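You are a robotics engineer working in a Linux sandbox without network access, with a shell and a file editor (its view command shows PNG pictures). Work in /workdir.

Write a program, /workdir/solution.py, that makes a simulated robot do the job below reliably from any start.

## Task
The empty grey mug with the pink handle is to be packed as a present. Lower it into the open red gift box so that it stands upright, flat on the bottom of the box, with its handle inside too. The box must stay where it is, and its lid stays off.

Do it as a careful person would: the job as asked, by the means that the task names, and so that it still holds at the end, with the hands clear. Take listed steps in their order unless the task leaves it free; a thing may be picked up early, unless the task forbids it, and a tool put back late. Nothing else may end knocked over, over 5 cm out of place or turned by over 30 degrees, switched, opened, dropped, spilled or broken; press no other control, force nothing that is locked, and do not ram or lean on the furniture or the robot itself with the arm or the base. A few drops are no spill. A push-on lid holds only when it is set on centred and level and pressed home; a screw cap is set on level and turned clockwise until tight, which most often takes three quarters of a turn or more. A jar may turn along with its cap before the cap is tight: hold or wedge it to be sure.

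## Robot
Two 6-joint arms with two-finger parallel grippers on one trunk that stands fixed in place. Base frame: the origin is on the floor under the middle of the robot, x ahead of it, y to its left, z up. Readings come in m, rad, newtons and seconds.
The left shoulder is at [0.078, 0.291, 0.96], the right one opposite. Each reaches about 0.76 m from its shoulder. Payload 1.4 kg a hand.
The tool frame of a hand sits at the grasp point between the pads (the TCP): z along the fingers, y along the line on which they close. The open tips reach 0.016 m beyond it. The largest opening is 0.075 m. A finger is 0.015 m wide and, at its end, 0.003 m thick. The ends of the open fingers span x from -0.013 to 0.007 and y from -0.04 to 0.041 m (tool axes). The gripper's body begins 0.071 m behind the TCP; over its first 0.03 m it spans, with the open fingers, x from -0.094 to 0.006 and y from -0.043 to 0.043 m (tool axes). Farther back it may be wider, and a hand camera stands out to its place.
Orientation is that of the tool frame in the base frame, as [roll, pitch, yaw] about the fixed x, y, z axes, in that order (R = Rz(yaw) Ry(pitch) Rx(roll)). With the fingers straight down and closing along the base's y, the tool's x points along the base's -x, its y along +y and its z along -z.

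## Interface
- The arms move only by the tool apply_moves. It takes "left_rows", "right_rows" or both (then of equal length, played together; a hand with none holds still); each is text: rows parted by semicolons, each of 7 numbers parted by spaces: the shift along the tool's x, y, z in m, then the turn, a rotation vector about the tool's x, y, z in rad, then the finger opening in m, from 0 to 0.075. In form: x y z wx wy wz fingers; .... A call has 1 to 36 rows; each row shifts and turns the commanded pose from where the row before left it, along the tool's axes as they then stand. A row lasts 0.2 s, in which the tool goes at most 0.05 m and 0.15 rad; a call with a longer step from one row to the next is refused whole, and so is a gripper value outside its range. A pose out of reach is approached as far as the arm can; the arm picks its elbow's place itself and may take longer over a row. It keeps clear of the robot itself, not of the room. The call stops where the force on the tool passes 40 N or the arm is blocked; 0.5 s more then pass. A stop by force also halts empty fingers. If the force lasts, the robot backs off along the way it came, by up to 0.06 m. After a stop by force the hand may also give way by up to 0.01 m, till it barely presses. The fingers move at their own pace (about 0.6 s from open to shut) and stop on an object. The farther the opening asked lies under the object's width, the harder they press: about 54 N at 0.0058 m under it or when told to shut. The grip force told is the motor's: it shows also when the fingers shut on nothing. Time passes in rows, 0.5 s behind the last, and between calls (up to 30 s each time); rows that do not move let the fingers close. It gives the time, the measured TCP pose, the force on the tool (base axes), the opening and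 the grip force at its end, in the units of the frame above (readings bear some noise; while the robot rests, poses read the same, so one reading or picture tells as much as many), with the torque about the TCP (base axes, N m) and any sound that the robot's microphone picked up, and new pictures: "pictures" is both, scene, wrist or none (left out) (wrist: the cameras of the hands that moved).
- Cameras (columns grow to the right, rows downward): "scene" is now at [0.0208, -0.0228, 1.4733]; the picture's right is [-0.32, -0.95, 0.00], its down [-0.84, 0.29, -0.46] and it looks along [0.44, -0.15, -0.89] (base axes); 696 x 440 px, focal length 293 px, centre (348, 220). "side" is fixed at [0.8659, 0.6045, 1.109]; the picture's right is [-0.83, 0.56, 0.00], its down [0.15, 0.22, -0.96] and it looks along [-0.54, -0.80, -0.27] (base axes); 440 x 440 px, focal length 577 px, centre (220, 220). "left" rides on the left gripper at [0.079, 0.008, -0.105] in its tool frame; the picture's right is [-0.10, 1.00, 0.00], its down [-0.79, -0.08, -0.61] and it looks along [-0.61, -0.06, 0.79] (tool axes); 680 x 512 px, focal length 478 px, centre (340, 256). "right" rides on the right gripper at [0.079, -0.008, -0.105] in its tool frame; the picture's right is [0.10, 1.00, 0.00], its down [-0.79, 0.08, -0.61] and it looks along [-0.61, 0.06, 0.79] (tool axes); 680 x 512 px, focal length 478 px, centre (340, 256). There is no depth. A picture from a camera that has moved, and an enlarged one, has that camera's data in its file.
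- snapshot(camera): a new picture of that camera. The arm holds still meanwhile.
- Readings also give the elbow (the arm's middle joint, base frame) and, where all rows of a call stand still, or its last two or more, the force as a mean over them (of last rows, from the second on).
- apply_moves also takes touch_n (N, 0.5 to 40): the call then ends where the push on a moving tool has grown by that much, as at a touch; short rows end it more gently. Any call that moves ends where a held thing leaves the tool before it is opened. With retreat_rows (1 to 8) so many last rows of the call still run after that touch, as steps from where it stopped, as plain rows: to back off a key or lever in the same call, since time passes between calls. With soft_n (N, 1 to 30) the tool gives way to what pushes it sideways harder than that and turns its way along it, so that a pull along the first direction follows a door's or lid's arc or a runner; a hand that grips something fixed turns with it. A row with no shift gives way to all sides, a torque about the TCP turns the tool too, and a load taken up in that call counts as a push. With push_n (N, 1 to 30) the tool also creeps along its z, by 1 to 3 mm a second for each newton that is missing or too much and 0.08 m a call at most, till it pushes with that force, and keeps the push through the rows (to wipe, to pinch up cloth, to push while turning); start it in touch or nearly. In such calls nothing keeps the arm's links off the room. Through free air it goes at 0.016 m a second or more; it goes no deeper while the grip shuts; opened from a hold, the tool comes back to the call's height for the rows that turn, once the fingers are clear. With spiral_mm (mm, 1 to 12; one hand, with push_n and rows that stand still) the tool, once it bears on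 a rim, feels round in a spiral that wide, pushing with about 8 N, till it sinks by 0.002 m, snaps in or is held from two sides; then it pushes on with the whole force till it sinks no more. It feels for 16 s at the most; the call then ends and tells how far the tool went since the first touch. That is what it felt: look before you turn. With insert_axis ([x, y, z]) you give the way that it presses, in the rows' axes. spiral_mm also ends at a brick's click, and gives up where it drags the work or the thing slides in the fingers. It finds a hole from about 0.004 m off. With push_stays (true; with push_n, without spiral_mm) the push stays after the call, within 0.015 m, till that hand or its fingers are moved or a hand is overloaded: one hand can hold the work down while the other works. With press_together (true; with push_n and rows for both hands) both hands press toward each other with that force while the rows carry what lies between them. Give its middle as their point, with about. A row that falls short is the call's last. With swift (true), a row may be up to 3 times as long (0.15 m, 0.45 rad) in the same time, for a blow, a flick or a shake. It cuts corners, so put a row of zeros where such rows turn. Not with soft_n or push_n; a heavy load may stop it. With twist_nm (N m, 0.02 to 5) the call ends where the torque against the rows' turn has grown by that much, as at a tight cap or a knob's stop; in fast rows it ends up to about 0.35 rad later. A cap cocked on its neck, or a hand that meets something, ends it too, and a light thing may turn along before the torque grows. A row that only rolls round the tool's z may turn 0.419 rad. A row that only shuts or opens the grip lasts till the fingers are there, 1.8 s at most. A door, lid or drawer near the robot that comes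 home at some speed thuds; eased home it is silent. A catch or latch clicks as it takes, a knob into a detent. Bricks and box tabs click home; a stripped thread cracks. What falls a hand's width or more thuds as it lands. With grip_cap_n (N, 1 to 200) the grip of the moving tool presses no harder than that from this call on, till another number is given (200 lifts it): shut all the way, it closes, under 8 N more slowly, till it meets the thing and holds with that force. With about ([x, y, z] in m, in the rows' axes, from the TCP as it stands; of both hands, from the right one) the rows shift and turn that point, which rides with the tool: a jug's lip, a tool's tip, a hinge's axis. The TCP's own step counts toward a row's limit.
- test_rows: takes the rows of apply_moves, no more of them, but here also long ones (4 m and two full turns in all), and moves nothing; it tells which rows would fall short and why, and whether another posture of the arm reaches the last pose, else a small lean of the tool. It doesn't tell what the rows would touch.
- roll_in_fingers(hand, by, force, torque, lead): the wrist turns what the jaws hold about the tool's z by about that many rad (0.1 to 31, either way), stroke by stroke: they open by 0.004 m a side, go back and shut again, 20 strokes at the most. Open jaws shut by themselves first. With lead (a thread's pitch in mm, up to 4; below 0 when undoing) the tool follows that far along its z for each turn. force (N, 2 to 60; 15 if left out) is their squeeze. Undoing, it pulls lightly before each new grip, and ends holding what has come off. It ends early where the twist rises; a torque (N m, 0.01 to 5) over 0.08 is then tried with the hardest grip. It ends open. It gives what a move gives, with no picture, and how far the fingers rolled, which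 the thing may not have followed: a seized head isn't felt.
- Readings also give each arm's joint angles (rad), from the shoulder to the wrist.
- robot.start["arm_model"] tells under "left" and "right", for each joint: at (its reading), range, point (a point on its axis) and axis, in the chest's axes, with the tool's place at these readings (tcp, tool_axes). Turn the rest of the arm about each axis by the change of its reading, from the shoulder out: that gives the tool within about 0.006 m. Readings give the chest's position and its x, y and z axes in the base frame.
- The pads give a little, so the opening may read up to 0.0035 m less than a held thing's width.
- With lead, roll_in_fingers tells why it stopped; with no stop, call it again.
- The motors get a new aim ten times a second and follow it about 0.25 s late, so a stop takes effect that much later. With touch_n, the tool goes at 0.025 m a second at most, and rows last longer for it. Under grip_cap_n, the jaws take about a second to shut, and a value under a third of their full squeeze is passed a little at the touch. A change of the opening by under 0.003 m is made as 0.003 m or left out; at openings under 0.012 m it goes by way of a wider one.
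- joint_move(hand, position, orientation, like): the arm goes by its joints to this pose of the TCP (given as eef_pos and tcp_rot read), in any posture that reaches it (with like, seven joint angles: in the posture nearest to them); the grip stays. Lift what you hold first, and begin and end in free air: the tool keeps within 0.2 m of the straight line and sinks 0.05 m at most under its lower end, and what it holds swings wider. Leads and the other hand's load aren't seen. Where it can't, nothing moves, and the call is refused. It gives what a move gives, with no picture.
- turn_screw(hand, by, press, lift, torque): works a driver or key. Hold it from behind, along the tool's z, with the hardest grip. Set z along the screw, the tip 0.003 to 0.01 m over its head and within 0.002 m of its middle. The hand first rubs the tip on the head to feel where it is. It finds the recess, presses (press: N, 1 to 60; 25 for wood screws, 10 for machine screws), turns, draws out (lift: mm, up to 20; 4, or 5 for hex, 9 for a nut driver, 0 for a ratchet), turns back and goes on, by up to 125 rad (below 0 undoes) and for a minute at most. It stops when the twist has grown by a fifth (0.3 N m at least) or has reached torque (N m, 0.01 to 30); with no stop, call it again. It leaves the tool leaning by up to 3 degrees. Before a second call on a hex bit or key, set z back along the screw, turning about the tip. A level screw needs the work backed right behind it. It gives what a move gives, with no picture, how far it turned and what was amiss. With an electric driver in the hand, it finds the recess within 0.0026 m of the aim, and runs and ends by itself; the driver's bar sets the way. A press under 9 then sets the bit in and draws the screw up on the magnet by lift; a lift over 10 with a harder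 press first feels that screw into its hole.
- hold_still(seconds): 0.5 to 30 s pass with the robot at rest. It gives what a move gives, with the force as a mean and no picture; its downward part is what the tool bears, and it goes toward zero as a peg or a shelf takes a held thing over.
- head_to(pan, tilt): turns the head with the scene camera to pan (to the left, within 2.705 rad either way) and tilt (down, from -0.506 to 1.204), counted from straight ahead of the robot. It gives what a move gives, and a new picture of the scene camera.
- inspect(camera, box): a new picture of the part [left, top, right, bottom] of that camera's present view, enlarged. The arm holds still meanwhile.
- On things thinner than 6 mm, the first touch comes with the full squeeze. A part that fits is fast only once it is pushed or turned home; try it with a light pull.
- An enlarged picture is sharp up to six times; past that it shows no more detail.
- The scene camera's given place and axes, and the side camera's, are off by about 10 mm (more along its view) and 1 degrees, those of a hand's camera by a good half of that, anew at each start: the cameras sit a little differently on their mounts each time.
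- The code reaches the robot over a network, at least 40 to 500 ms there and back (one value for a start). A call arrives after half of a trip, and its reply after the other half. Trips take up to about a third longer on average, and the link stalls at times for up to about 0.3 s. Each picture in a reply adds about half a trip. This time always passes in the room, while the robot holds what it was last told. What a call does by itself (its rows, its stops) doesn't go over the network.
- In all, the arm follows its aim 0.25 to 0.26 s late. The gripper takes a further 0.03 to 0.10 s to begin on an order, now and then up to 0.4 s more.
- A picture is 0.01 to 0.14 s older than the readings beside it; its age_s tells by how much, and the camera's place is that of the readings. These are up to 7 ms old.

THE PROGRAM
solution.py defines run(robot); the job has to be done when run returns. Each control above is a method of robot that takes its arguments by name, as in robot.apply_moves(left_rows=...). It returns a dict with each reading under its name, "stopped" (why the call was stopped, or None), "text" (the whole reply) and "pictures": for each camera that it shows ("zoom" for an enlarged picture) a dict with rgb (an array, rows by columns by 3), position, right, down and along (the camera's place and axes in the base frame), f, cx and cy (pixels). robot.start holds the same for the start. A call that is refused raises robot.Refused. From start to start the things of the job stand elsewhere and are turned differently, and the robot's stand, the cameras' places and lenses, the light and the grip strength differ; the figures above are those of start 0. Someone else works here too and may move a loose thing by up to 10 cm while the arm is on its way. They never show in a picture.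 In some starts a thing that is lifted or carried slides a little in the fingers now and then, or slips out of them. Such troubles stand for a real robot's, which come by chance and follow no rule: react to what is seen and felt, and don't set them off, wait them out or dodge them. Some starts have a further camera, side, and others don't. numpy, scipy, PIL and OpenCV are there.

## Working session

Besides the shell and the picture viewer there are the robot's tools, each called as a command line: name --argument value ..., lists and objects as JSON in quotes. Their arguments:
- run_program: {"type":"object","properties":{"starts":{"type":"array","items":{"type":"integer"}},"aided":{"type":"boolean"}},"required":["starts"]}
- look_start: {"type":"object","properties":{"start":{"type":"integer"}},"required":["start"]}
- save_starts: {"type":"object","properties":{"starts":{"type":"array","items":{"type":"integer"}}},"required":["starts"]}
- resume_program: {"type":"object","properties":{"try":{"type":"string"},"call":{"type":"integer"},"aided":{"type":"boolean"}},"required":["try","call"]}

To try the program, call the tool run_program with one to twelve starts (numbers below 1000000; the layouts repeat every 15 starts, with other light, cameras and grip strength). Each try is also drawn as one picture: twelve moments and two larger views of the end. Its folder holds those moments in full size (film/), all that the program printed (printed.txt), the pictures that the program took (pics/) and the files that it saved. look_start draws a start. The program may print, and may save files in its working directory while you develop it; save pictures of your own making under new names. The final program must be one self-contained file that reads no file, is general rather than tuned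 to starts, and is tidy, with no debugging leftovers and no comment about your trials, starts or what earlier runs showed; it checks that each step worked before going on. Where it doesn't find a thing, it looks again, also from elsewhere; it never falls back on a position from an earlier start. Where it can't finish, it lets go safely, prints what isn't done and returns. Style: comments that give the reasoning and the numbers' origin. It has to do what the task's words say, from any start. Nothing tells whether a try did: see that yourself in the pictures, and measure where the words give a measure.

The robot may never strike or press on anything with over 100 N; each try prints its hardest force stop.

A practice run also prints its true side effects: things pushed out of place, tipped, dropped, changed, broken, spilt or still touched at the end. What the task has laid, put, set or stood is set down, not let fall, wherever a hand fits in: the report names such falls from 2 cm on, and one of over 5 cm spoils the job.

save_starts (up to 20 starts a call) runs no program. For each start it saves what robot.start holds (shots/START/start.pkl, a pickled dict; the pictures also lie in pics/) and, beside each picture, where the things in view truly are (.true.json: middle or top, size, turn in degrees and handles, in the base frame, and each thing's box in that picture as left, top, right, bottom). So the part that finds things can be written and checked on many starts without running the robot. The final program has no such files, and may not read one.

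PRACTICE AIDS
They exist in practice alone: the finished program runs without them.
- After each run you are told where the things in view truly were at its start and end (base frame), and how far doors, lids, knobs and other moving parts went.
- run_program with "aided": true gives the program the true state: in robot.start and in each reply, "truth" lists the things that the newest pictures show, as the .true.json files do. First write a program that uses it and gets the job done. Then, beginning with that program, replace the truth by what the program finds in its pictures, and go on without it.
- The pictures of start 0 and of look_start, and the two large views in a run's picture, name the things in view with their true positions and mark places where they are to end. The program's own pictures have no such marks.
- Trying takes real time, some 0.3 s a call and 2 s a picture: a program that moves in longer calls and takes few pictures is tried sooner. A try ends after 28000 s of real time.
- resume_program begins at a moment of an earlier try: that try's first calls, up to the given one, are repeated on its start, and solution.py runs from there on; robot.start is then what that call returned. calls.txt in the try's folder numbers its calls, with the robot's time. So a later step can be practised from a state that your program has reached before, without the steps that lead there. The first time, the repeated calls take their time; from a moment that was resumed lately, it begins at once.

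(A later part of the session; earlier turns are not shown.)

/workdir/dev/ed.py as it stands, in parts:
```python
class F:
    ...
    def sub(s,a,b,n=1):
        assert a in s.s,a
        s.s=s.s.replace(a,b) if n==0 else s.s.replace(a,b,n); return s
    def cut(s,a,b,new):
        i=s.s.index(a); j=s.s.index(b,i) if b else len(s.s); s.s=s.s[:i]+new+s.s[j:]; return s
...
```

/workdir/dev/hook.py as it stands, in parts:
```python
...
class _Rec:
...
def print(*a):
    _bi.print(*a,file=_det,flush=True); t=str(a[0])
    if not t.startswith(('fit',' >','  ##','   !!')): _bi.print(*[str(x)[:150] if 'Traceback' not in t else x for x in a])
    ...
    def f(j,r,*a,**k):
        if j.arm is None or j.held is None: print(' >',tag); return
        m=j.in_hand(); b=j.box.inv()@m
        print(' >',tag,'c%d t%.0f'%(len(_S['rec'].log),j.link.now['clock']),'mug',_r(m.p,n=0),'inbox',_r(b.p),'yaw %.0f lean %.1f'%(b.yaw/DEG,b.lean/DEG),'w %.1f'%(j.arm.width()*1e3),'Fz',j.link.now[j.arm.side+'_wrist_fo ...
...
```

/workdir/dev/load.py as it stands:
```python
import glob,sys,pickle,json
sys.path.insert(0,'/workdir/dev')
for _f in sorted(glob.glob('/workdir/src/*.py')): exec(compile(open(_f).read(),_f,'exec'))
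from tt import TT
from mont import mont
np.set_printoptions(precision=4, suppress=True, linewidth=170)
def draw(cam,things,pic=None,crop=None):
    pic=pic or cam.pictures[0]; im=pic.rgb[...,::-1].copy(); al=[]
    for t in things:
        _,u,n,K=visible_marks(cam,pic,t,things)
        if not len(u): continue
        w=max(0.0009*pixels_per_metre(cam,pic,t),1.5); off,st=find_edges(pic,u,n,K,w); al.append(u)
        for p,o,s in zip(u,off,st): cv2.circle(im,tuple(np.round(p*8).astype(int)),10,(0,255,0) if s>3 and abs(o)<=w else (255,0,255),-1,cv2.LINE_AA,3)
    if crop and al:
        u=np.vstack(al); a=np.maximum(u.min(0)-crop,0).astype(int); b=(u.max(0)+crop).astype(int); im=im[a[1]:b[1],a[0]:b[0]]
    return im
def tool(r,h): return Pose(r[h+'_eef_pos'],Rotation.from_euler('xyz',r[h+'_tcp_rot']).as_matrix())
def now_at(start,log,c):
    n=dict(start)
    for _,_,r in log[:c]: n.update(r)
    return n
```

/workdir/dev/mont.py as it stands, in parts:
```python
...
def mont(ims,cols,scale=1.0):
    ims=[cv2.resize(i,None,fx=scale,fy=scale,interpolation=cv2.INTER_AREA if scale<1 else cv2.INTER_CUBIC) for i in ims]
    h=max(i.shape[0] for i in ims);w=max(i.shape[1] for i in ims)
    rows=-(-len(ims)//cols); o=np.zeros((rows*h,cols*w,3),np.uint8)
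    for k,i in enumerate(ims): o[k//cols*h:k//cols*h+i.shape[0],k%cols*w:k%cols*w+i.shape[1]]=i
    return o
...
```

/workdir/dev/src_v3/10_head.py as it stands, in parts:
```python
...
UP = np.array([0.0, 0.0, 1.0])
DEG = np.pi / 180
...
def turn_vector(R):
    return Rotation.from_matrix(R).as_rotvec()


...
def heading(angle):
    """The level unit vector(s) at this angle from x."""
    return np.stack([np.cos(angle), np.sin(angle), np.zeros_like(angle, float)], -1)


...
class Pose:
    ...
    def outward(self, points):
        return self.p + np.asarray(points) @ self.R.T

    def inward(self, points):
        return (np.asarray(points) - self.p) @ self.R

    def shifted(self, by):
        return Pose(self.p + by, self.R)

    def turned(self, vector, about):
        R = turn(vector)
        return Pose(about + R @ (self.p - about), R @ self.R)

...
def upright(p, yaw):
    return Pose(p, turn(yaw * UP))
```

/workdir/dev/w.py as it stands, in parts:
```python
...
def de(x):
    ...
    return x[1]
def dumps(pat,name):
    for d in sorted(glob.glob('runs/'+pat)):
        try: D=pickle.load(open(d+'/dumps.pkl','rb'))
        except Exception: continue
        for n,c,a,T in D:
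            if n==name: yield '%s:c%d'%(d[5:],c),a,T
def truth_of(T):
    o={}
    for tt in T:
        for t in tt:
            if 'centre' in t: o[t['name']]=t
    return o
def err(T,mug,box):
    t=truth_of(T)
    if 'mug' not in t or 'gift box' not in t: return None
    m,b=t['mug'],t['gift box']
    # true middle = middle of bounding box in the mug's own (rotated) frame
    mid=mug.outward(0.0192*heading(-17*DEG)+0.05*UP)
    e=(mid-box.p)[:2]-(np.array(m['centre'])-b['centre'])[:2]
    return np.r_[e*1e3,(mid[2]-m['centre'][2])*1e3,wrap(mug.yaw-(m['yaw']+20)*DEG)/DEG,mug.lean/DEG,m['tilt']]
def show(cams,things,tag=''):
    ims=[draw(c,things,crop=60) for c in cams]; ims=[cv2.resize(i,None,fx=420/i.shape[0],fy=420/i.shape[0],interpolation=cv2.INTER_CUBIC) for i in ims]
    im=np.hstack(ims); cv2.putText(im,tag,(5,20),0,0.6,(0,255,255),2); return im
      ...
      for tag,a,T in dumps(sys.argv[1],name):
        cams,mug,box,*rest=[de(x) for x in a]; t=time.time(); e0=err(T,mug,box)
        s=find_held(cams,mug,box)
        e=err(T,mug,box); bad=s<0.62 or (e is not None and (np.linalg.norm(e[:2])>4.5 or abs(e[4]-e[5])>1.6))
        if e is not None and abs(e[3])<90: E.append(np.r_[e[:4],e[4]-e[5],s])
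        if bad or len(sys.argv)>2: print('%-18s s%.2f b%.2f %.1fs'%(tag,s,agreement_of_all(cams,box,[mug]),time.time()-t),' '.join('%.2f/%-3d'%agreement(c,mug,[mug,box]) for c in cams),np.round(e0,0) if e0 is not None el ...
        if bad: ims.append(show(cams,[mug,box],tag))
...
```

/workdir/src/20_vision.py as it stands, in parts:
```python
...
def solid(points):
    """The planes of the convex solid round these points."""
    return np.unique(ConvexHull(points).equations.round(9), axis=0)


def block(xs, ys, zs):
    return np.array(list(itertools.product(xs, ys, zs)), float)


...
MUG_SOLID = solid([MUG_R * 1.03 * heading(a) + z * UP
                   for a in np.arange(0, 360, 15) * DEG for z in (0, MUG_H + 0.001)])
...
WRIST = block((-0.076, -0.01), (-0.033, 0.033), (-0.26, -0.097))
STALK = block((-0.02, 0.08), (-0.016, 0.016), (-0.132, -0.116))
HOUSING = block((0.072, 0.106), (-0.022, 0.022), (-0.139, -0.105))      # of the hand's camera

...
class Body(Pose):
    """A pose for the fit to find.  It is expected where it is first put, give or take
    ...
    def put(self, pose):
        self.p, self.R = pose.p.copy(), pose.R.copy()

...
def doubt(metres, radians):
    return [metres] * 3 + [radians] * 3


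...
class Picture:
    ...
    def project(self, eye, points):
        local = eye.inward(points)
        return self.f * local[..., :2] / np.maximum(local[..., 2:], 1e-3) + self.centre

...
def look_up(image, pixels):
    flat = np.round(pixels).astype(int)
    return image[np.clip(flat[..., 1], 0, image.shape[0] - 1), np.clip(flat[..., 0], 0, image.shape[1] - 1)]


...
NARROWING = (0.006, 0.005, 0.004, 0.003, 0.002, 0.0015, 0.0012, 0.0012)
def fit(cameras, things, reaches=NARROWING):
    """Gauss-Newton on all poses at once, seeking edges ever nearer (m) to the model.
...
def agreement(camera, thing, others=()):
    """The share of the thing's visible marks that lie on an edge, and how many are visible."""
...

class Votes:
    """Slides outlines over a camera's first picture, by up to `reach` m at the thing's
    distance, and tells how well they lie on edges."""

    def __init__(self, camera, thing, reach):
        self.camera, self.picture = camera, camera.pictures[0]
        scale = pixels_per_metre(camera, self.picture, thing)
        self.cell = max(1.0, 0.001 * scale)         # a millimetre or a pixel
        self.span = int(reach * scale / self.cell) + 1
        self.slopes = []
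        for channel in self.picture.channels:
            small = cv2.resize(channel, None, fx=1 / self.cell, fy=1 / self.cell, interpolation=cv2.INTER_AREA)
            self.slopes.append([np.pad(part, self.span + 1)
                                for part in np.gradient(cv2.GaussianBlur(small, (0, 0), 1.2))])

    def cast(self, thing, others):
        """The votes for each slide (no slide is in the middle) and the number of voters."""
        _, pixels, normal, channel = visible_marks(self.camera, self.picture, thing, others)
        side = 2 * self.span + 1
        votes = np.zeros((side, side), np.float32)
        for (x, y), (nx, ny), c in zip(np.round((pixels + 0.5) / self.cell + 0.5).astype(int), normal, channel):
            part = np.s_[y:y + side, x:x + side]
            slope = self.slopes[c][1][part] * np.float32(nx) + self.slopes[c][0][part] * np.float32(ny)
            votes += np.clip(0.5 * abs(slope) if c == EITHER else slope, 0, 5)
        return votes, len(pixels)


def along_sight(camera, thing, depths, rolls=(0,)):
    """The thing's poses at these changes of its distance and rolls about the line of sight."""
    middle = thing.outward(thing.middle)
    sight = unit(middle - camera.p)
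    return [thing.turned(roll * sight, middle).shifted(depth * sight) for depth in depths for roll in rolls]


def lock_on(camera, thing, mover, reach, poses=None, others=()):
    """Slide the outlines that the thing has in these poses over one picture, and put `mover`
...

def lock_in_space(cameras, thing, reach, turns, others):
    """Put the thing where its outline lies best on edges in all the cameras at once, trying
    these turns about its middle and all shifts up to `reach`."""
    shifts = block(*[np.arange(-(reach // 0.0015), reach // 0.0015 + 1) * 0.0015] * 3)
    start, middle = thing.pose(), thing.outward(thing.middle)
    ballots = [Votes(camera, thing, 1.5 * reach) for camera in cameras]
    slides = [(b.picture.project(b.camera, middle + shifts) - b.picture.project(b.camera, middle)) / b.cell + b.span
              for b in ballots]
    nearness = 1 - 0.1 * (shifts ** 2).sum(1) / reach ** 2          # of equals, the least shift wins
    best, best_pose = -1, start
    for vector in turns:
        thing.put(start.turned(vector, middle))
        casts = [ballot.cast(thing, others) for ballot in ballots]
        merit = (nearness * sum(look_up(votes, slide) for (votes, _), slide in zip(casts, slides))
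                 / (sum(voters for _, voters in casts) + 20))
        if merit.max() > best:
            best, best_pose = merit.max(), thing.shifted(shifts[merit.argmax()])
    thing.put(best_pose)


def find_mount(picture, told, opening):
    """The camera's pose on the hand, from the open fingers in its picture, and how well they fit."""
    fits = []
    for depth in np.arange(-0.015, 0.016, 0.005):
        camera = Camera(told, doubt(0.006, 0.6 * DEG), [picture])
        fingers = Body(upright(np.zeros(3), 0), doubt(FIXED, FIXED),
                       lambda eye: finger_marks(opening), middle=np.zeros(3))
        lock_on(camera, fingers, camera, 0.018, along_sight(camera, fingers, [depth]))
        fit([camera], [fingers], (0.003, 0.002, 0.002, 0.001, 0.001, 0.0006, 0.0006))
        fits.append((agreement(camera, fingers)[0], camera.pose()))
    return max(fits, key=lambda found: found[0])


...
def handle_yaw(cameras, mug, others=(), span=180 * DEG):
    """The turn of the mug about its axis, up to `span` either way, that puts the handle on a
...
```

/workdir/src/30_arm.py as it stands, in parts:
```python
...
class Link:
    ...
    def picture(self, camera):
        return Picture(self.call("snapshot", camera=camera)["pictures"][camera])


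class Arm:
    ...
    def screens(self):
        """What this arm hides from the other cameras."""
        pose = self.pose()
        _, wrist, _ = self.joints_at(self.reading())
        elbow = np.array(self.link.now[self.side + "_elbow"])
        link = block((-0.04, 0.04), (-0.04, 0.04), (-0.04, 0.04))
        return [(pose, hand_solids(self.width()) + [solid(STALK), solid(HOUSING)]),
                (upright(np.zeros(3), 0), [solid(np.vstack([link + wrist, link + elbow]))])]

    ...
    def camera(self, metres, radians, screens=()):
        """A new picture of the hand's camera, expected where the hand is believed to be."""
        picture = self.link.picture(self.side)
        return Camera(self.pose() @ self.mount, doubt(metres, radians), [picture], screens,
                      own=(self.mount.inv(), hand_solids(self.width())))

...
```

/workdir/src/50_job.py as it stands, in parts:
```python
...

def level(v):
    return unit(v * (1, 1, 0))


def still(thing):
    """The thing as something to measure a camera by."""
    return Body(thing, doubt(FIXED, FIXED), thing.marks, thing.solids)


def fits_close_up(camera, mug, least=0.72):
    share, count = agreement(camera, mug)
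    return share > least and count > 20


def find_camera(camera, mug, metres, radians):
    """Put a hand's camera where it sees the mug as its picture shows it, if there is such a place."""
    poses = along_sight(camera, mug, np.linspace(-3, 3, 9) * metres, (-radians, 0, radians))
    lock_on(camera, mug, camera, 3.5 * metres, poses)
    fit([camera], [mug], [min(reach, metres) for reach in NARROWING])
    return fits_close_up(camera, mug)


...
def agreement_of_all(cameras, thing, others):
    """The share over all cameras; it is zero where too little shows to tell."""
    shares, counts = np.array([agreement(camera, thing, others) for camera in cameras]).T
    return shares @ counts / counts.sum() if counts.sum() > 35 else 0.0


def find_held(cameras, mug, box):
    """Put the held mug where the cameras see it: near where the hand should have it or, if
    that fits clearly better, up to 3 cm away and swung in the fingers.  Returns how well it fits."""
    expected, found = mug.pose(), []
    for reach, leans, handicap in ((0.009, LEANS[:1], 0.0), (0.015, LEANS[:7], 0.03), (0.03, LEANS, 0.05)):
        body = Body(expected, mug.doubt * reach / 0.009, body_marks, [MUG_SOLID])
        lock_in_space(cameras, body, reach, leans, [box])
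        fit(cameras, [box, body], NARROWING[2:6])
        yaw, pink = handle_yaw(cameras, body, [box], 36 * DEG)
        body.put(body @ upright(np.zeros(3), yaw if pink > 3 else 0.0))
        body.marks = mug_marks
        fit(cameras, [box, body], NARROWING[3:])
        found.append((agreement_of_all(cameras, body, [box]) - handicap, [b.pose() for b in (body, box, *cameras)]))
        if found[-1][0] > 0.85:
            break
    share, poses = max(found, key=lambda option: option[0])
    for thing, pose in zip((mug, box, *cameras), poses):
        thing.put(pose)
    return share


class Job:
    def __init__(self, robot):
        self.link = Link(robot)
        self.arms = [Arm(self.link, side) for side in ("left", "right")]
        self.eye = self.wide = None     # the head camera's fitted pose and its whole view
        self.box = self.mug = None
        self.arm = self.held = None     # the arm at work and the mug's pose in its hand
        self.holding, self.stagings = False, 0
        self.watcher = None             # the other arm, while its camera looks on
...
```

View /tmp/a.png

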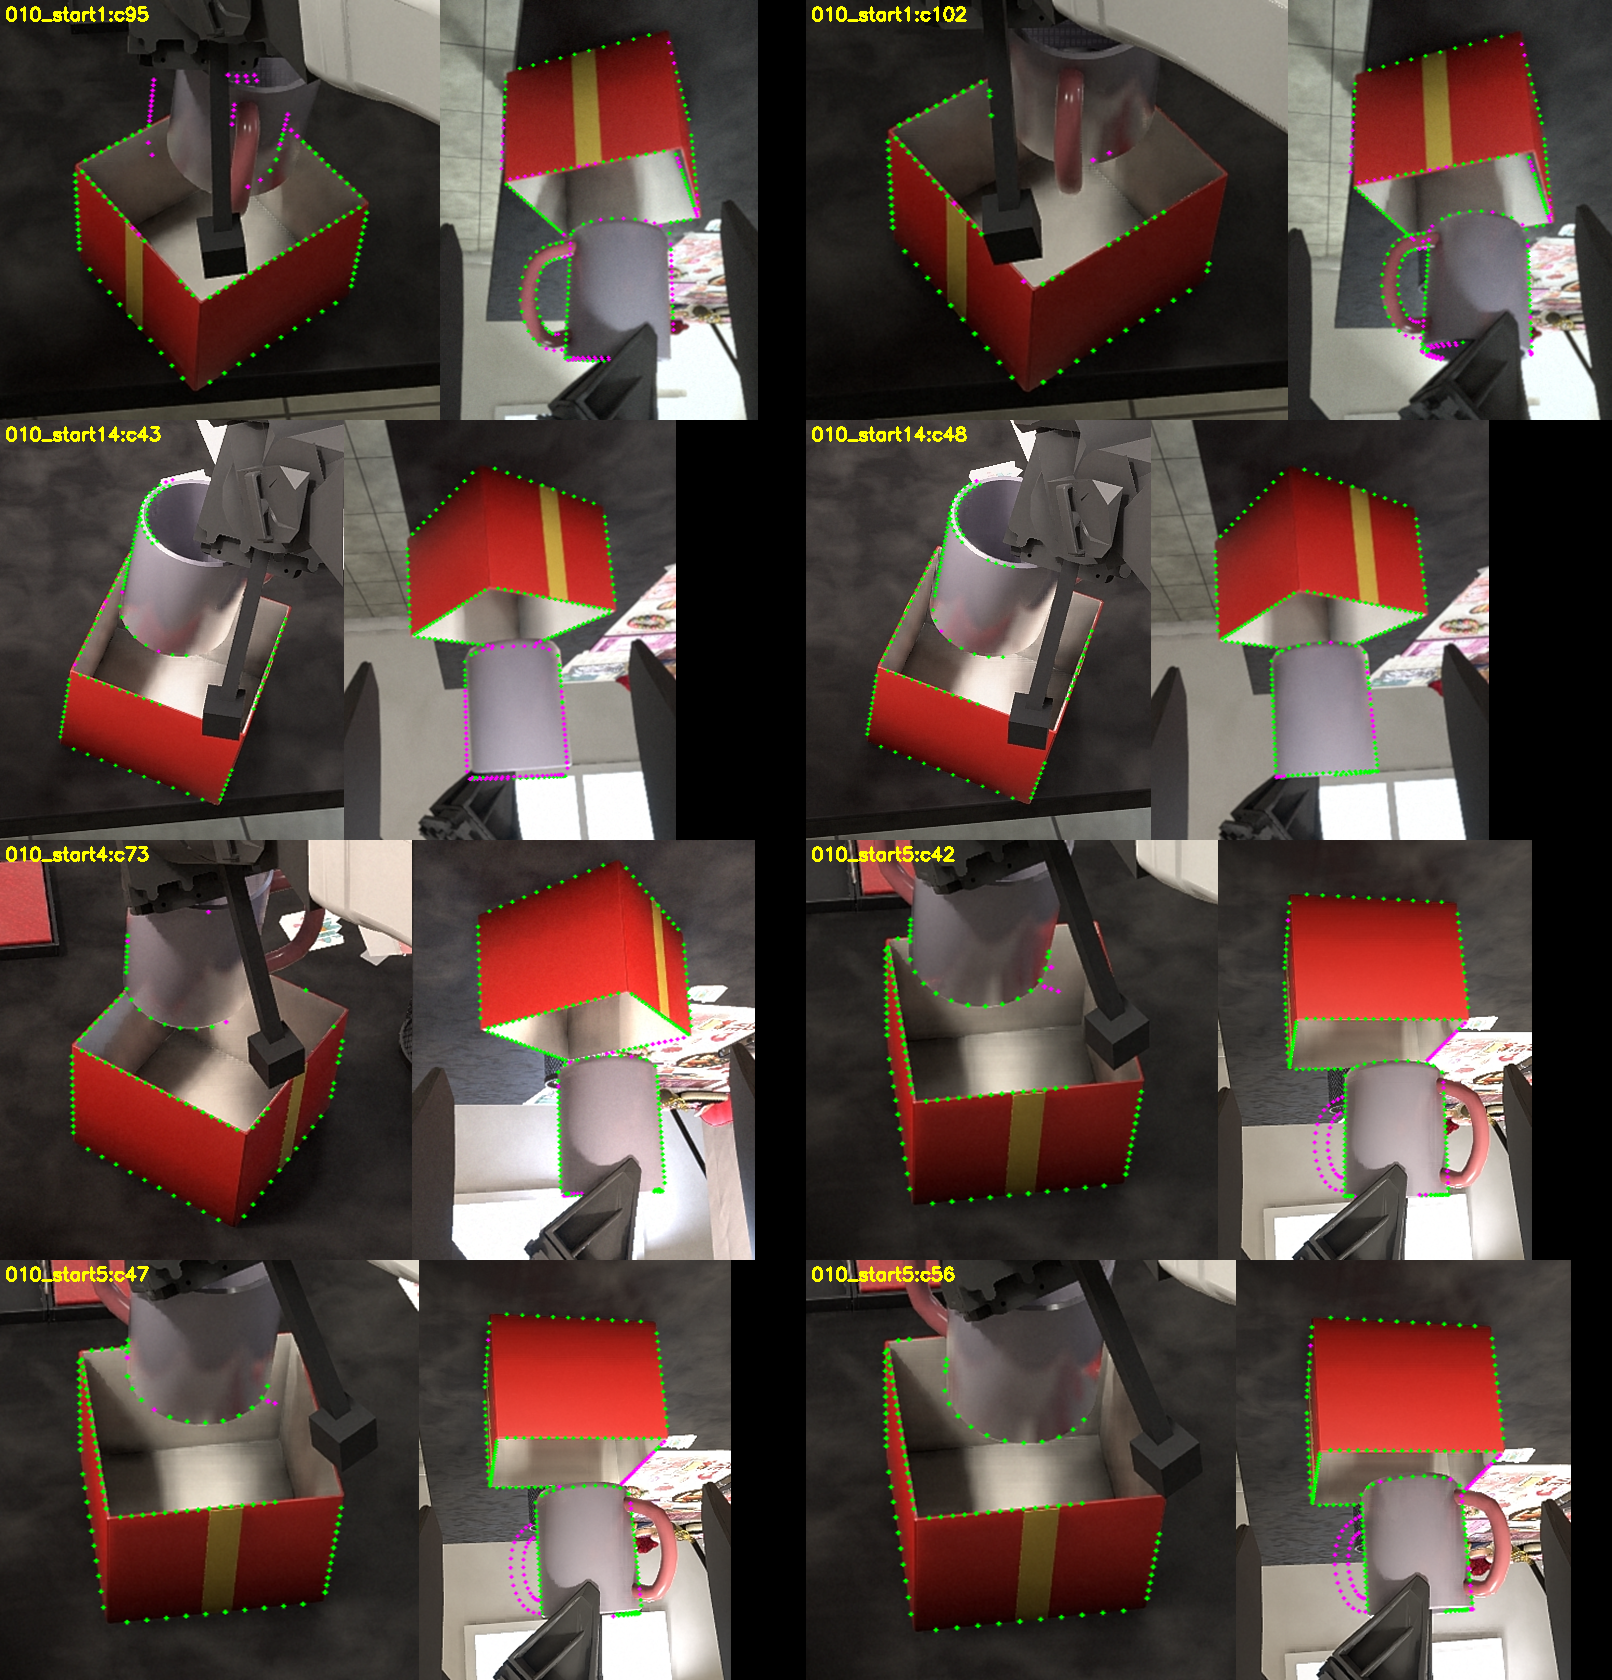

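```bash
cd /workdir && cat > dev/scr.py <<'E'
exec(open('dev/w.py').read().split("if __name__")[0])
from scipy.spatial import HalfspaceIntersection
from scipy.optimize import linprog
def verts(pl):
    r=linprog([0,0,0,-1],A_ub=np.c_[pl[:,:3],np.ones(len(pl))],b_ub=-pl[:,3],bounds=[(None,None)]*4); return HalfspaceIntersection(pl,r.x[:3]).intersections
ims=[]
for tag,a,T in dumps('010*','find_over_box'):
    if tag not in sys.argv[1:]: continue
    cams=de(a[0]); c=cams[0]; p=c.pictures[0]; im=cv2.convertScaleAbs(p.rgb[...,::-1],alpha=1.5)
    for q,ss in c.screens:
        for i,s in enumerate(ss):
            v=q.outward(verts(s))
            if (c.inward(v)[:,2]<0.02).any(): continue
            cv2.polylines(im,[cv2.convexHull(np.clip(p.project(c,v),-5000,5000).astype(np.int32))],True,(0,255,0) if len(ss)>1 else (255,128,0),1)
    ims.append(im)
cv2.imwrite('/tmp/a.png',mont(ims,2,1))
E
python3 dev/scr.py 010_start1:c102 010_start14:c48 010_start4:c73 010_start1:c253
```

```text
(no output)
```

View /tmp/a.png

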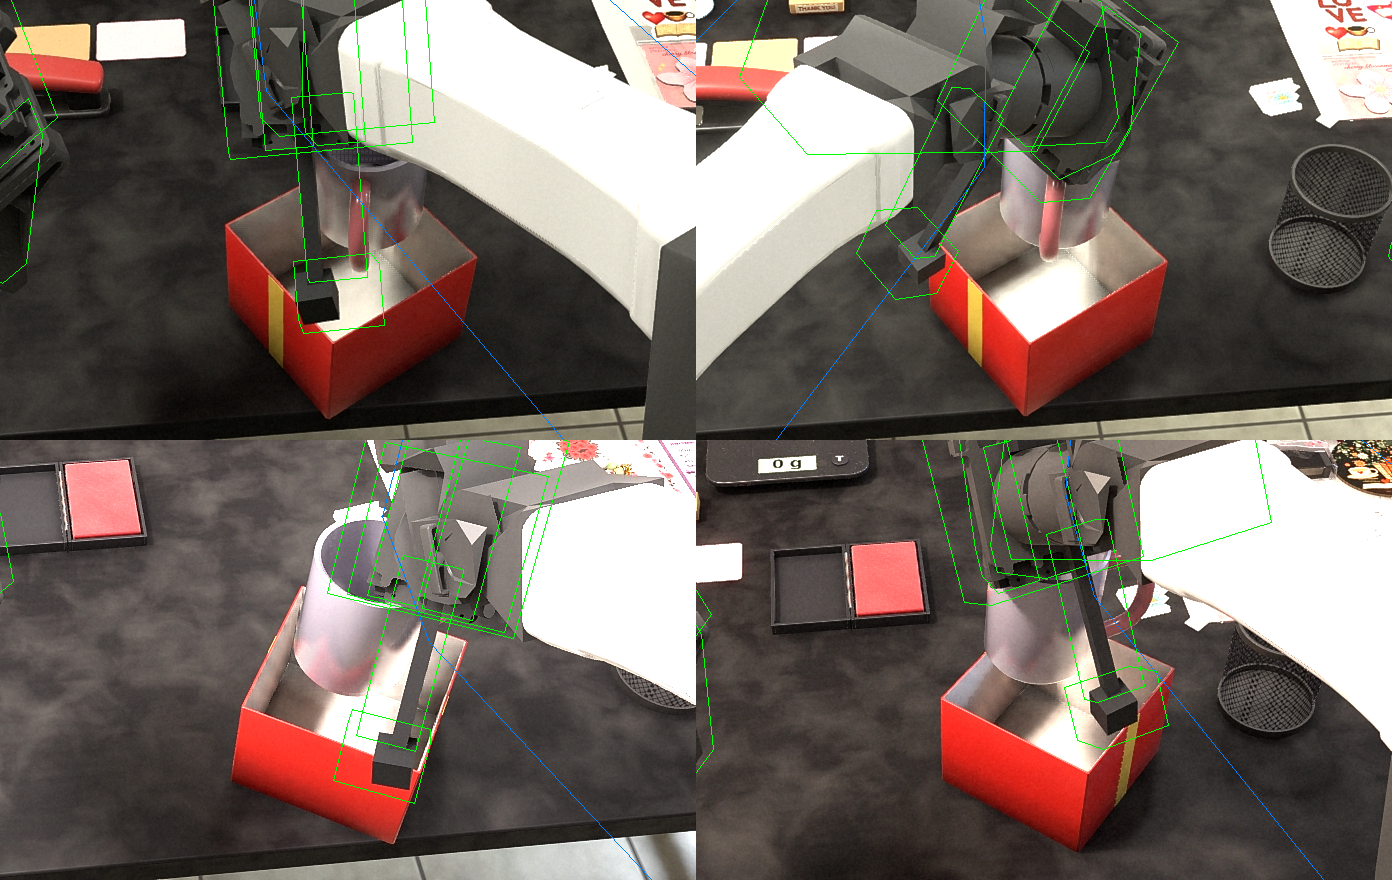

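```bash
cd /workdir && python3 - <<'E'
import sys; sys.path.insert(0,'dev')
from ed import F
with F('src/20_vision.py') as f:
    f.sub("STALK = block((-0.02, 0.08), (-0.016, 0.016), (-0.132, -0.116))","STALK = block((-0.02, 0.08), (-0.009, 0.009), (-0.130, -0.118))")
    f.sub("HOUSING = block((0.072, 0.106), (-0.022, 0.022), (-0.139, -0.105))","HOUSING = block((0.074, 0.104), (-0.016, 0.016), (-0.137, -0.107))")
    f.cut('def lock_in_space(','def find_mount','''def likely_poses(cameras, thing, reach, turns, others):
    """For each of these turns about its middle, the thing's pose within `reach` at which its
    outline lies best on edges in all the cameras at once; the best first."""
    shifts = block(*[np.arange(-(reach // 0.0015), reach // 0.0015 + 1) * 0.0015] * 3)
    start, middle = thing.pose(), thing.outward(thing.middle)
    ballots = [Votes(camera, thing, 1.5 * reach) for camera in cameras]
    slides = [(b.picture.project(b.camera, middle + shifts) - b.picture.project(b.camera, middle)) / b.cell + b.span
              for b in ballots]
    nearness = 1 - 0.1 * (shifts ** 2).sum(1) / reach ** 2          # of equals, the least shift wins
    found = []
    for vector in turns:
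        thing.put(start.turned(vector, middle))
        casts = [ballot.cast(thing, others) for ballot in ballots]
        merit = (nearness * sum(look_up(votes, slide) for (votes, _), slide in zip(casts, slides))
                 / (sum(voters for _, voters in casts) + 20))
        found.append((-merit.max(), thing.shifted(shifts[merit.argmax()])))
    return [pose for _, pose in sorted(found, key=lambda option: option[0])]


''')
with F('src/30_arm.py') as f:
    f.sub("link = block((-0.04, 0.04), (-0.04, 0.04), (-0.04, 0.04))","link = block(*[(-0.022, 0.022)] * 3)")
with F('src/50_job.py') as f:
    f.cut('def find_held(','class Job','''def find_held(cameras, mug, box):
    """Put the held mug where the cameras see it: near where the hand should have it or, if
    that fits clearly better, up to 3 cm away and swung in the fingers.  Returns how well it fits."""
    bodies, found = [mug, box, *cameras], []
    for reach, turns, tries, handicap in ((0.009, SWUNG[:7], 3, 0.0), (0.03, SWUNG, 6, 0.04)):
        mug.put(mug.expected)
        for pose in likely_poses(cameras, mug, reach, turns, [box])[:tries]:
            mug.put(pose)
            fit(cameras, [box, mug], NARROWING[2:])
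            found.append((agreement_of_all(cameras, mug, [box]) - handicap, [body.pose() for body in bodies]))
        share, poses = max(found, key=lambda option: option[0])
        if share > 0.82:
            break
        mug.doubt = mug.doubt * 3
    for body, pose in zip(bodies, poses):
        body.put(pose)
    return share


''')
    f.cut('LEANS =','\n\ndef level','''# How the mug may have swung in the fingers, the least first: leans up to 15 degrees, turns up to 24.
LEANS = [np.zeros(3)] + [ring * 5 * DEG * heading(k * 60 * DEG / ring) for ring in (1, 2, 3) for k in range(6 * ring)]
SWUNG = [lean + yaw * DEG * UP for yaw in (0, -12, 12, -24, 24) for lean in LEANS]
''')
with F('dev/w.py') as f:
    f.sub("def dumps(","""def shrink(cams):
    for c in cams:
        for i,(q,ss) in enumerate(c.screens):
            if len(ss)==1: s=ss[0].copy(); s[:,3]+=0.018*abs(s[:,:3]).sum(1); c.screens[i]=(q,[s])
            elif len(ss)==6: c.screens[i]=(q,ss[:4]+[solid(STALK),solid(HOUSING)])
def dumps(""")
    f.sub("t=time.time(); e0","t=time.time()\n        if tag<'011': shrink(cams)\n        e0")
with F('dev/scr.py') as f:
    f.sub("c=cams[0]","shrink(cams); c=cams[0]")
E
python3 dev/w.py '010*'; cp /tmp/a.png /tmp/b.png; python3 dev/scr.py 010_start1:c102 010_start14:c48 010_start4:c73 010_start1:c253
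```

```text
010_start1:c95     s0.52 b0.87 1.9s 0.35/99  0.77/95  [12. 16.  5. -3.  3.  5.] [ 5.3 -1.8 -2.6 -1.8  6.5  5. ] BAD
010_start1:c102    s0.55 b0.81 1.9s 0.48/71  0.65/128 [ 6.  7.  4. -1.  4.  8.] [ 4.  -2.2 -2.2 -0.3  4.7  8. ] BAD
010_start14:c48    s0.90 b1.00 0.2s 0.97/58  0.85/66  [ 3. -0.  1.  6.  0.  2.] [ 2.9 -2.3  1.   5.9  0.2  2. ] BAD
010_start5:c42     s0.65 b0.91 1.7s 0.73/37  0.62/97  [-37. -21.   2. 179.   2.   5.] [-33.4 -16.9  -4.  179.3   4.3   5. ] BAD
010_start5:c47     s0.60 b0.91 1.7s 0.61/33  0.60/93  [-33. -19.  -2. 179.   0.   1.] [-33.3 -17.8  -0.1 179.    1.9   1. ] BAD
010_start5:c56     s0.57 b0.92 1.7s 0.52/27  0.59/92  [-35. -14.   0. 179.   4.   0.] [-33.  -16.4  -1.  178.8   0.4   0. ] BAD
010_start7:c96     s0.43 b0.99 1.9s 0.52/60  0.44/95  [ 3. -4. -5. 18.  6.  7.] [-4.4  8.2  1.3  7.9  9.8  7. ] BAD
58 mean [ 0.67  0.06 -0.62  1.44 -0.2   0.85] sd [1.74 1.52 0.85 2.07 0.83 0.11] max [5.3 8.2 2.6 7.9 3.3 1. ] min share 0.4309677419354839
```

View /tmp/a.png

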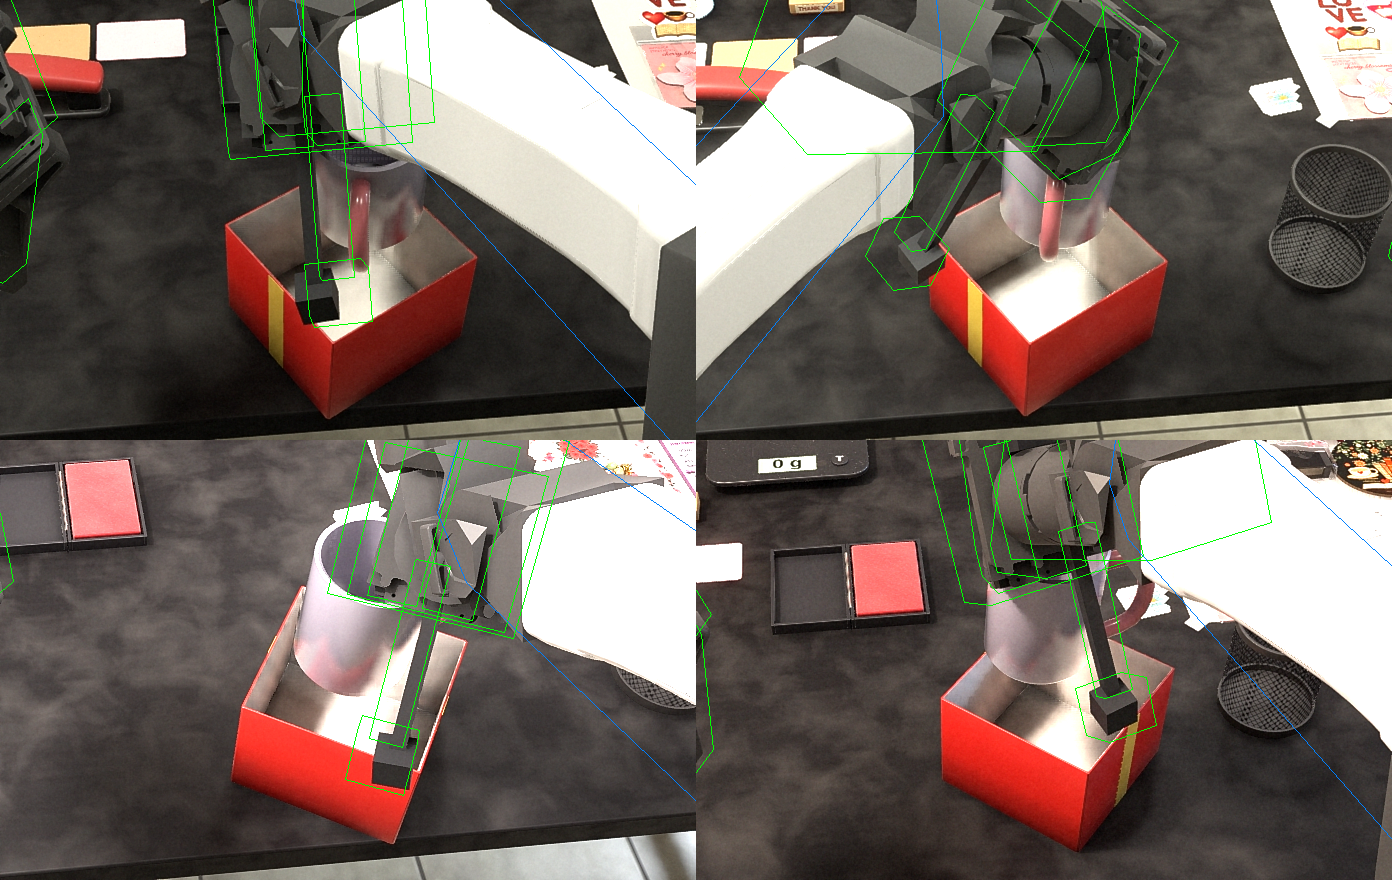

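```bash
cd /workdir && python3 - <<'E'
exec(open('dev/w.py').read().split("if __name__")[0])
ims=[]
for tag,a,T in dumps('010*','find_over_box'):
    if tag not in ('010_start1:c95','010_start1:c102','010_start7:c96'): continue
    cams,mug,box,*rest=[de(x) for x in a]; shrink(cams); s=find_held(cams,mug,box)
    c=cams[1]; print(tag,s,(c.p-c.expected.p)*1e3,turn_vector(c.R@c.expected.R.T)/DEG,(box.p-box.expected.p)*1e3,(mug.p-mug.expected.p)*1e3,[t['centre'] for t in truth_of(T).values() if t['name']=='gift box'],box.p)
    ims.append(cv2.convertScaleAbs(show(cams,[mug,box],tag),alpha=1.3))
cv2.imwrite('/tmp/a.png',mont(ims,2,1.1))
E
grep post_watcher runs/010_start1/detail.txt | head -4 | cut -c1-150
```

```text
010_start1:c95 0.516701030927835 [ 0.5479 -1.208  -0.1246] [ 0.093  -0.0776 -0.0804] [ 0.1887 -0.0618  0.    ] [ -6.3102 -14.2894  -7.4361] [[0.592, -0.109, 0.798]] [ 0.5636 -0.1058  0.7495]
010_start1:c102 0.5479396984924623 [ 0.4706 -1.9234  0.7676] [0.2002 0.1673 0.0989] [-0.226   0.1324  0.    ] [  5.0755 -12.4999  -3.7674] [[0.592, -0.109, 0.798]] [ 0.5634 -0.1056  0.7495]
010_start7:c96 0.4309677419354839 [ 0.3725 -0.0757 -0.1255] [-0.0282 -0.0231 -0.0751] [-0.007  -0.2891  0.    ] [-6.178  15.1812  6.1368] [[0.529, -0.164, 0.798]] [ 0.5242 -0.1554  0.7495]
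fit025 c91 post_watcher | 0.72/107 | cam[5.0, -16.0, -2.0] [-0.9, 2.8, -1.2]
fit026 c93 post_watcher | 0.73/109 | cam[0.0, -1.0, -1.0] [-0.1, -0.2, -0.7]
fit042 c153 post_watcher | 0.97/104 | cam[-23.0, 37.0, 0.0] [-7.2, -7.7, -8.6]
fit043 c155 post_watcher | 0.97/109 | cam[-1.0, 7.0, -5.0] [-1.0, 0.0, 0.5]
```

View /tmp/a.png

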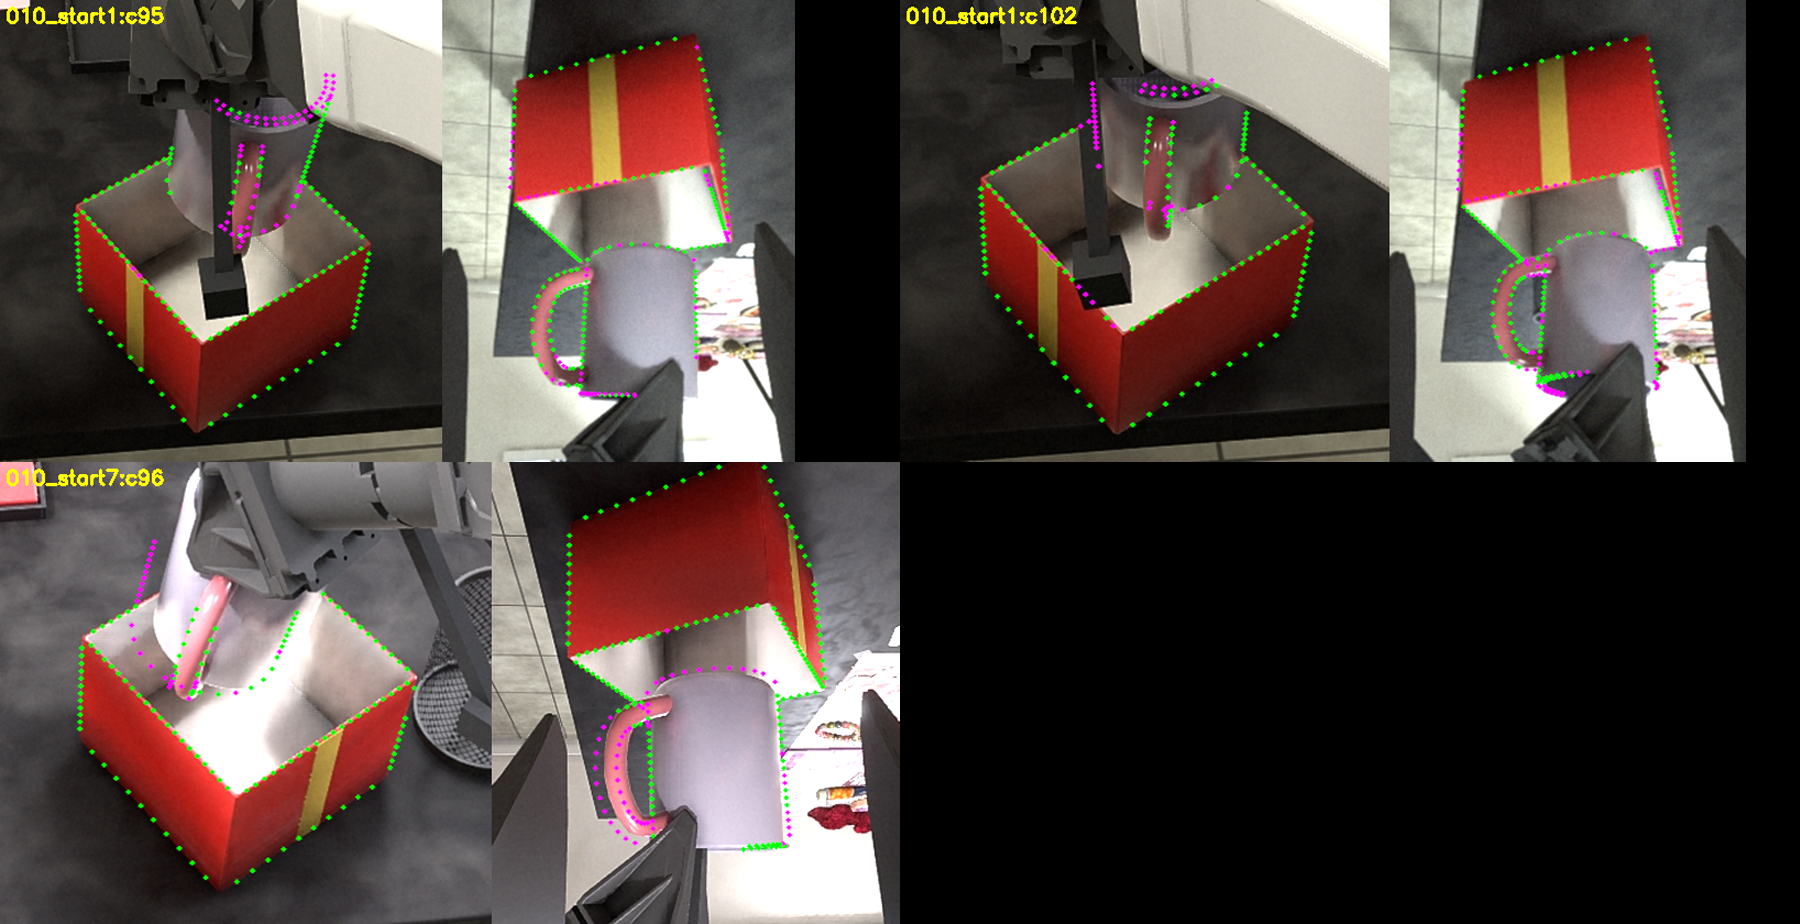

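```bash
cd /workdir && python3 - <<'E'
exec(open('dev/w.py').read().split("if __name__")[0])
for tag,a,T in dumps('010_start7','find_over_box'):
    if tag not in ('010_start7:c96',): continue
    cams,mug,box,*rest=[de(x) for x in a]; shrink(cams); mug.doubt*=3
    L=likely_poses(cams,mug,0.03,SWUNG,[box])
    for p in L[:16]:
        mug.put(p); s0=agreement_of_all(cams,mug,[box]); e0=err(T,mug,box); fit(cams,[box,mug],NARROWING[2:]); print('%.2f'%s0,e0.round(0),'%.2f'%agreement_of_all(cams,mug,[box]),err(T,mug,box).round(0))
E
```

```text
0.36 [-3.  6. -1.  7. 12.  7.] 0.37 [-5.  8. -0.  7.  8.  7.]
0.35 [-5.  8.  2.  6.  6.  7.] 0.40 [-5.  8.  1.  8.  7.  7.]
0.33 [-4.  5. -2.  6.  9.  7.] 0.33 [-4.  7. -1.  7.  8.  7.]
0.24 [-4. -3. -2. -4. 18.  7.] 0.47 [-3. -2. -3. -3. 15.  7.]
0.34 [-5.  7.  2.  7. 10.  7.] 0.47 [-5.  8.  3.  8.  9.  7.]
0.38 [-3. -4. -2. -5. 16.  7.] 0.42 [-2. -3. -3. -3. 14.  7.]
0.33 [-3.  7.  1.  7. 15.  7.] 0.47 [-4.  8.  1.  8. 10.  7.]
0.39 [-3. -3. -1. -5. 13.  7.] 0.59 [-2. -1. -1. -3. 10.  7.]
0.30 [-5. 10. -0.  6.  6.  7.] 0.33 [-5.  9. -0.  6.  6.  7.]
0.39 [-2.  3. -1.  8. 18.  7.] 0.40 [-2.  4. -1.  7. 16.  7.]
0.35 [-2.  4. -0.  7. 16.  7.] 0.49 [-1.  3. -1.  6. 15.  7.]
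0.31 [-3. -2. -2. -5. 15.  7.] 0.75 [-3.  1. -1. -2.  9.  7.]
0.34 [-1. -4. -2. -5. 10.  7.] 0.49 [-1. -2. -2. -4.  8.  7.]
0.37 [ 1.  6.  1.  6. 14.  7.] 0.43 [ 1.  6.  1.  6. 11.  7.]
0.34 [-3.  5.  1.  8. 19.  7.] 0.32 [-4.  6.  1.  8. 18.  7.]
0.21 [-2. -6. -2. -4. 20.  7.] 0.41 [-1. -5. -2. -3. 16.  7.]
```

```bash
cd /workdir && python3 - <<'E'
import sys; sys.path.insert(0,'dev')
from ed import F
with F('src/20_vision.py') as f:
    f.sub('''class Votes:''','''def best_fit(cameras, things, starts, reaches=NARROWING):
    """A fit stays in the nearest hollow: fit the last thing after each step of `starts`, which
    puts the bodies, and keep the best.  Returns the share of its marks that lie on edges."""
    bodies, best = [*things, *cameras], (-1, None)
    for _ in starts:
        fit(cameras, things, reaches)
        shares, counts = np.array([agreement(camera, things[-1], things) for camera in cameras]).T
        share = shares @ counts / counts.sum() if counts.sum() > 20 else 0.0
        if share > best[0]:
            best = (share, [body.pose() for body in bodies])
        if share > 0.85:
            break
    for body, pose in zip(bodies, best[1]):
        body.put(pose)
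    return best[0]


class Votes:''')
with F('src/50_job.py') as f:
    f.cut('def fits_close_up(','class Job','''def find_camera(camera, thing, reach, roll):
    """Put a hand's camera where it sees the thing as its picture shows it.  The thing may be
    `reach` m from where it is expected and rolled by `roll`.  Returns how well it fits."""
    middle = thing.outward(thing.middle)

    def starts():
        lock_on(camera, thing, camera, reach, along_sight(
            camera, thing, np.linspace(-1, 1, 9) * min(reach, 0.045), np.linspace(-1, 1, 5) * roll))
        yield
        # Locking on leaves the direction from which the thing is seen as it was.
        locked = camera.pose()
        for orbit in np.vstack([k * roll / 2 * heading(np.arange(4) * 90 * DEG) for k in (1, 2)]):
            camera.put(locked.turned(locked.R @ orbit, middle))
            yield

    return best_fit([camera], [thing], starts(), np.minimum(NARROWING, reach / 3.5))


def find_held(cameras, mug, box):
    """Put the held mug where the cameras see it: near where the hand should have it, or else
    up to 3 cm away and swung in the fingers.  Returns how well it fits."""
    def starts():
        for reach, leans, tries in ((0.009, LEANS[:7], 3), (0.03, LEANS, 5)):
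            body = Body(mug.expected, mug.doubt, body_marks, [MUG_SOLID])
            for pose in likely_poses(cameras, body, reach, leans, [box])[:tries]:
                body.put(pose)
                fit(cameras, [box, body], NARROWING[2:6])
                yaw, pink = handle_yaw(cameras, body, [box], 36 * DEG)
                mug.put(body @ upright(np.zeros(3), yaw if pink > 3 else 0.0))
                yield
            mug.doubt = mug.doubt * 3

    return best_fit(cameras, [box, mug], starts(), NARROWING[2:])


''')
    f.cut('# How the mug may have swung','\n\ndef level','''# How the mug may have swung in the fingers, the least first.
LEANS = [np.zeros(3)] + [ring * 5 * DEG * heading(k * 60 * DEG / ring) for ring in (1, 2, 3) for k in range(6 * ring)]
''')
with F('dev/w.py') as f:
    f.sub("agreement_of_all(cams,box,[mug])","min(agreement(c,box,[mug])[0] for c in cams)")
    f.sub("        s=find_held(","        if tag<'011' and len(cams)>1:\n            c=cams[1]; c.doubt=np.array(doubt(.015,6*DEG)); c.screens.append((mug.pose(),[MUG_SOLID])); sb=find_camera(c,still(box),0.02,6*DEG); c.screens.pop(); c.expected=c.pose(); c.doubt=np.array(doubt(.003,.5*DEG))\n            if sb<.85: print(tag,'box',sb)\n        s=find_held(")
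E
python3 dev/w.py '010*'
```

```text
010_start10:c68 box 0.8225806451612904
010_start14:c48    s0.90 b1.00 0.2s 0.97/58  0.83/66  [ 3. -0.  1.  6.  0.  2.] [ 2.9 -2.4  1.   5.9  0.2  2. ] BAD
010_start5:c42 box 0.8173913043478261
010_start5:c42     s0.66 b0.84 1.2s 0.73/37  0.63/97  [-37. -21.   2. 179.   2.   5.] [-33.5 -16.8  -4.  178.8   4.3   5. ] BAD
010_start5:c47 box 0.8392857142857143
010_start5:c47     s0.61 b0.77 1.1s 0.61/33  0.61/93  [-33. -19.  -2. 179.   0.   1.] [-33.4 -17.7   0.  179.    1.8   1. ] BAD
010_start5:c56     s0.57 b0.86 0.9s 0.52/27  0.59/92  [-35. -14.   0. 179.   4.   0.] [-32.9 -16.5  -1.1 178.8   0.6   0. ] BAD
010_start5:c206 box 0.8411214953271028
010_start5:c216 box 0.8317757009345794
58 mean [ 0.42  0.01 -0.67  1.1  -0.18  0.87] sd [1.49 1.02 0.74 1.67 0.52 0.07] max [3.7 2.4 2.  6.4 1.8 1. ] min share 0.6649484536082474
```

```bash
cd /workdir && cat > dev/lc.py <<'E'
exec(open('dev/w.py').read().split("if __name__")[0])
import time
ims=[];S=[]
for tag,a,T in dumps(sys.argv[1],'find_camera'):
    c,mug,m,r=[de(x) for x in a]; t=time.time()
    if mug.marks is not body_marks: continue
    s=find_camera(c,mug,3.5*m if tag<'011' else m,r); S.append(s)
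    if s<0.8:
        print(tag,m,'%.2f/%d %.1fs'%(*agreement(c,mug),time.time()-t),((c.p-c.expected.p)*1e3).round(0),(turn_vector(c.R@c.expected.R.T)/DEG).round(1))
        im=draw(c,[mug]); cv2.putText(im,tag,(5,20),0,0.6,(0,255,255),2); ims.append(im)
print(len(S),np.percentile(S,[0,5,10,25,50]))
if ims: cv2.imwrite('/tmp/a.png',mont(ims[:9],3,0.8))
E
python3 dev/lc.py '010*'
```

```text
010_start1:c332 0.015 0.49/104 0.2s [-38.   1.  13.] [-2.8  6.4  5.7]
010_start1:c342 0.015 0.51/103 0.3s [-14.  14.  -1.] [-2.3  4.   5.4]
010_start14:c13 0.004 0.48/103 0.2s [-2.  6. -4.] [2.  1.3 1.7]
010_start5:c12 0.004 0.54/109 0.2s [-1.  4.  2.] [-2.8  0.7  1.3]
66 [0.4757 0.6226 0.8979 0.9386 0.9709]
```

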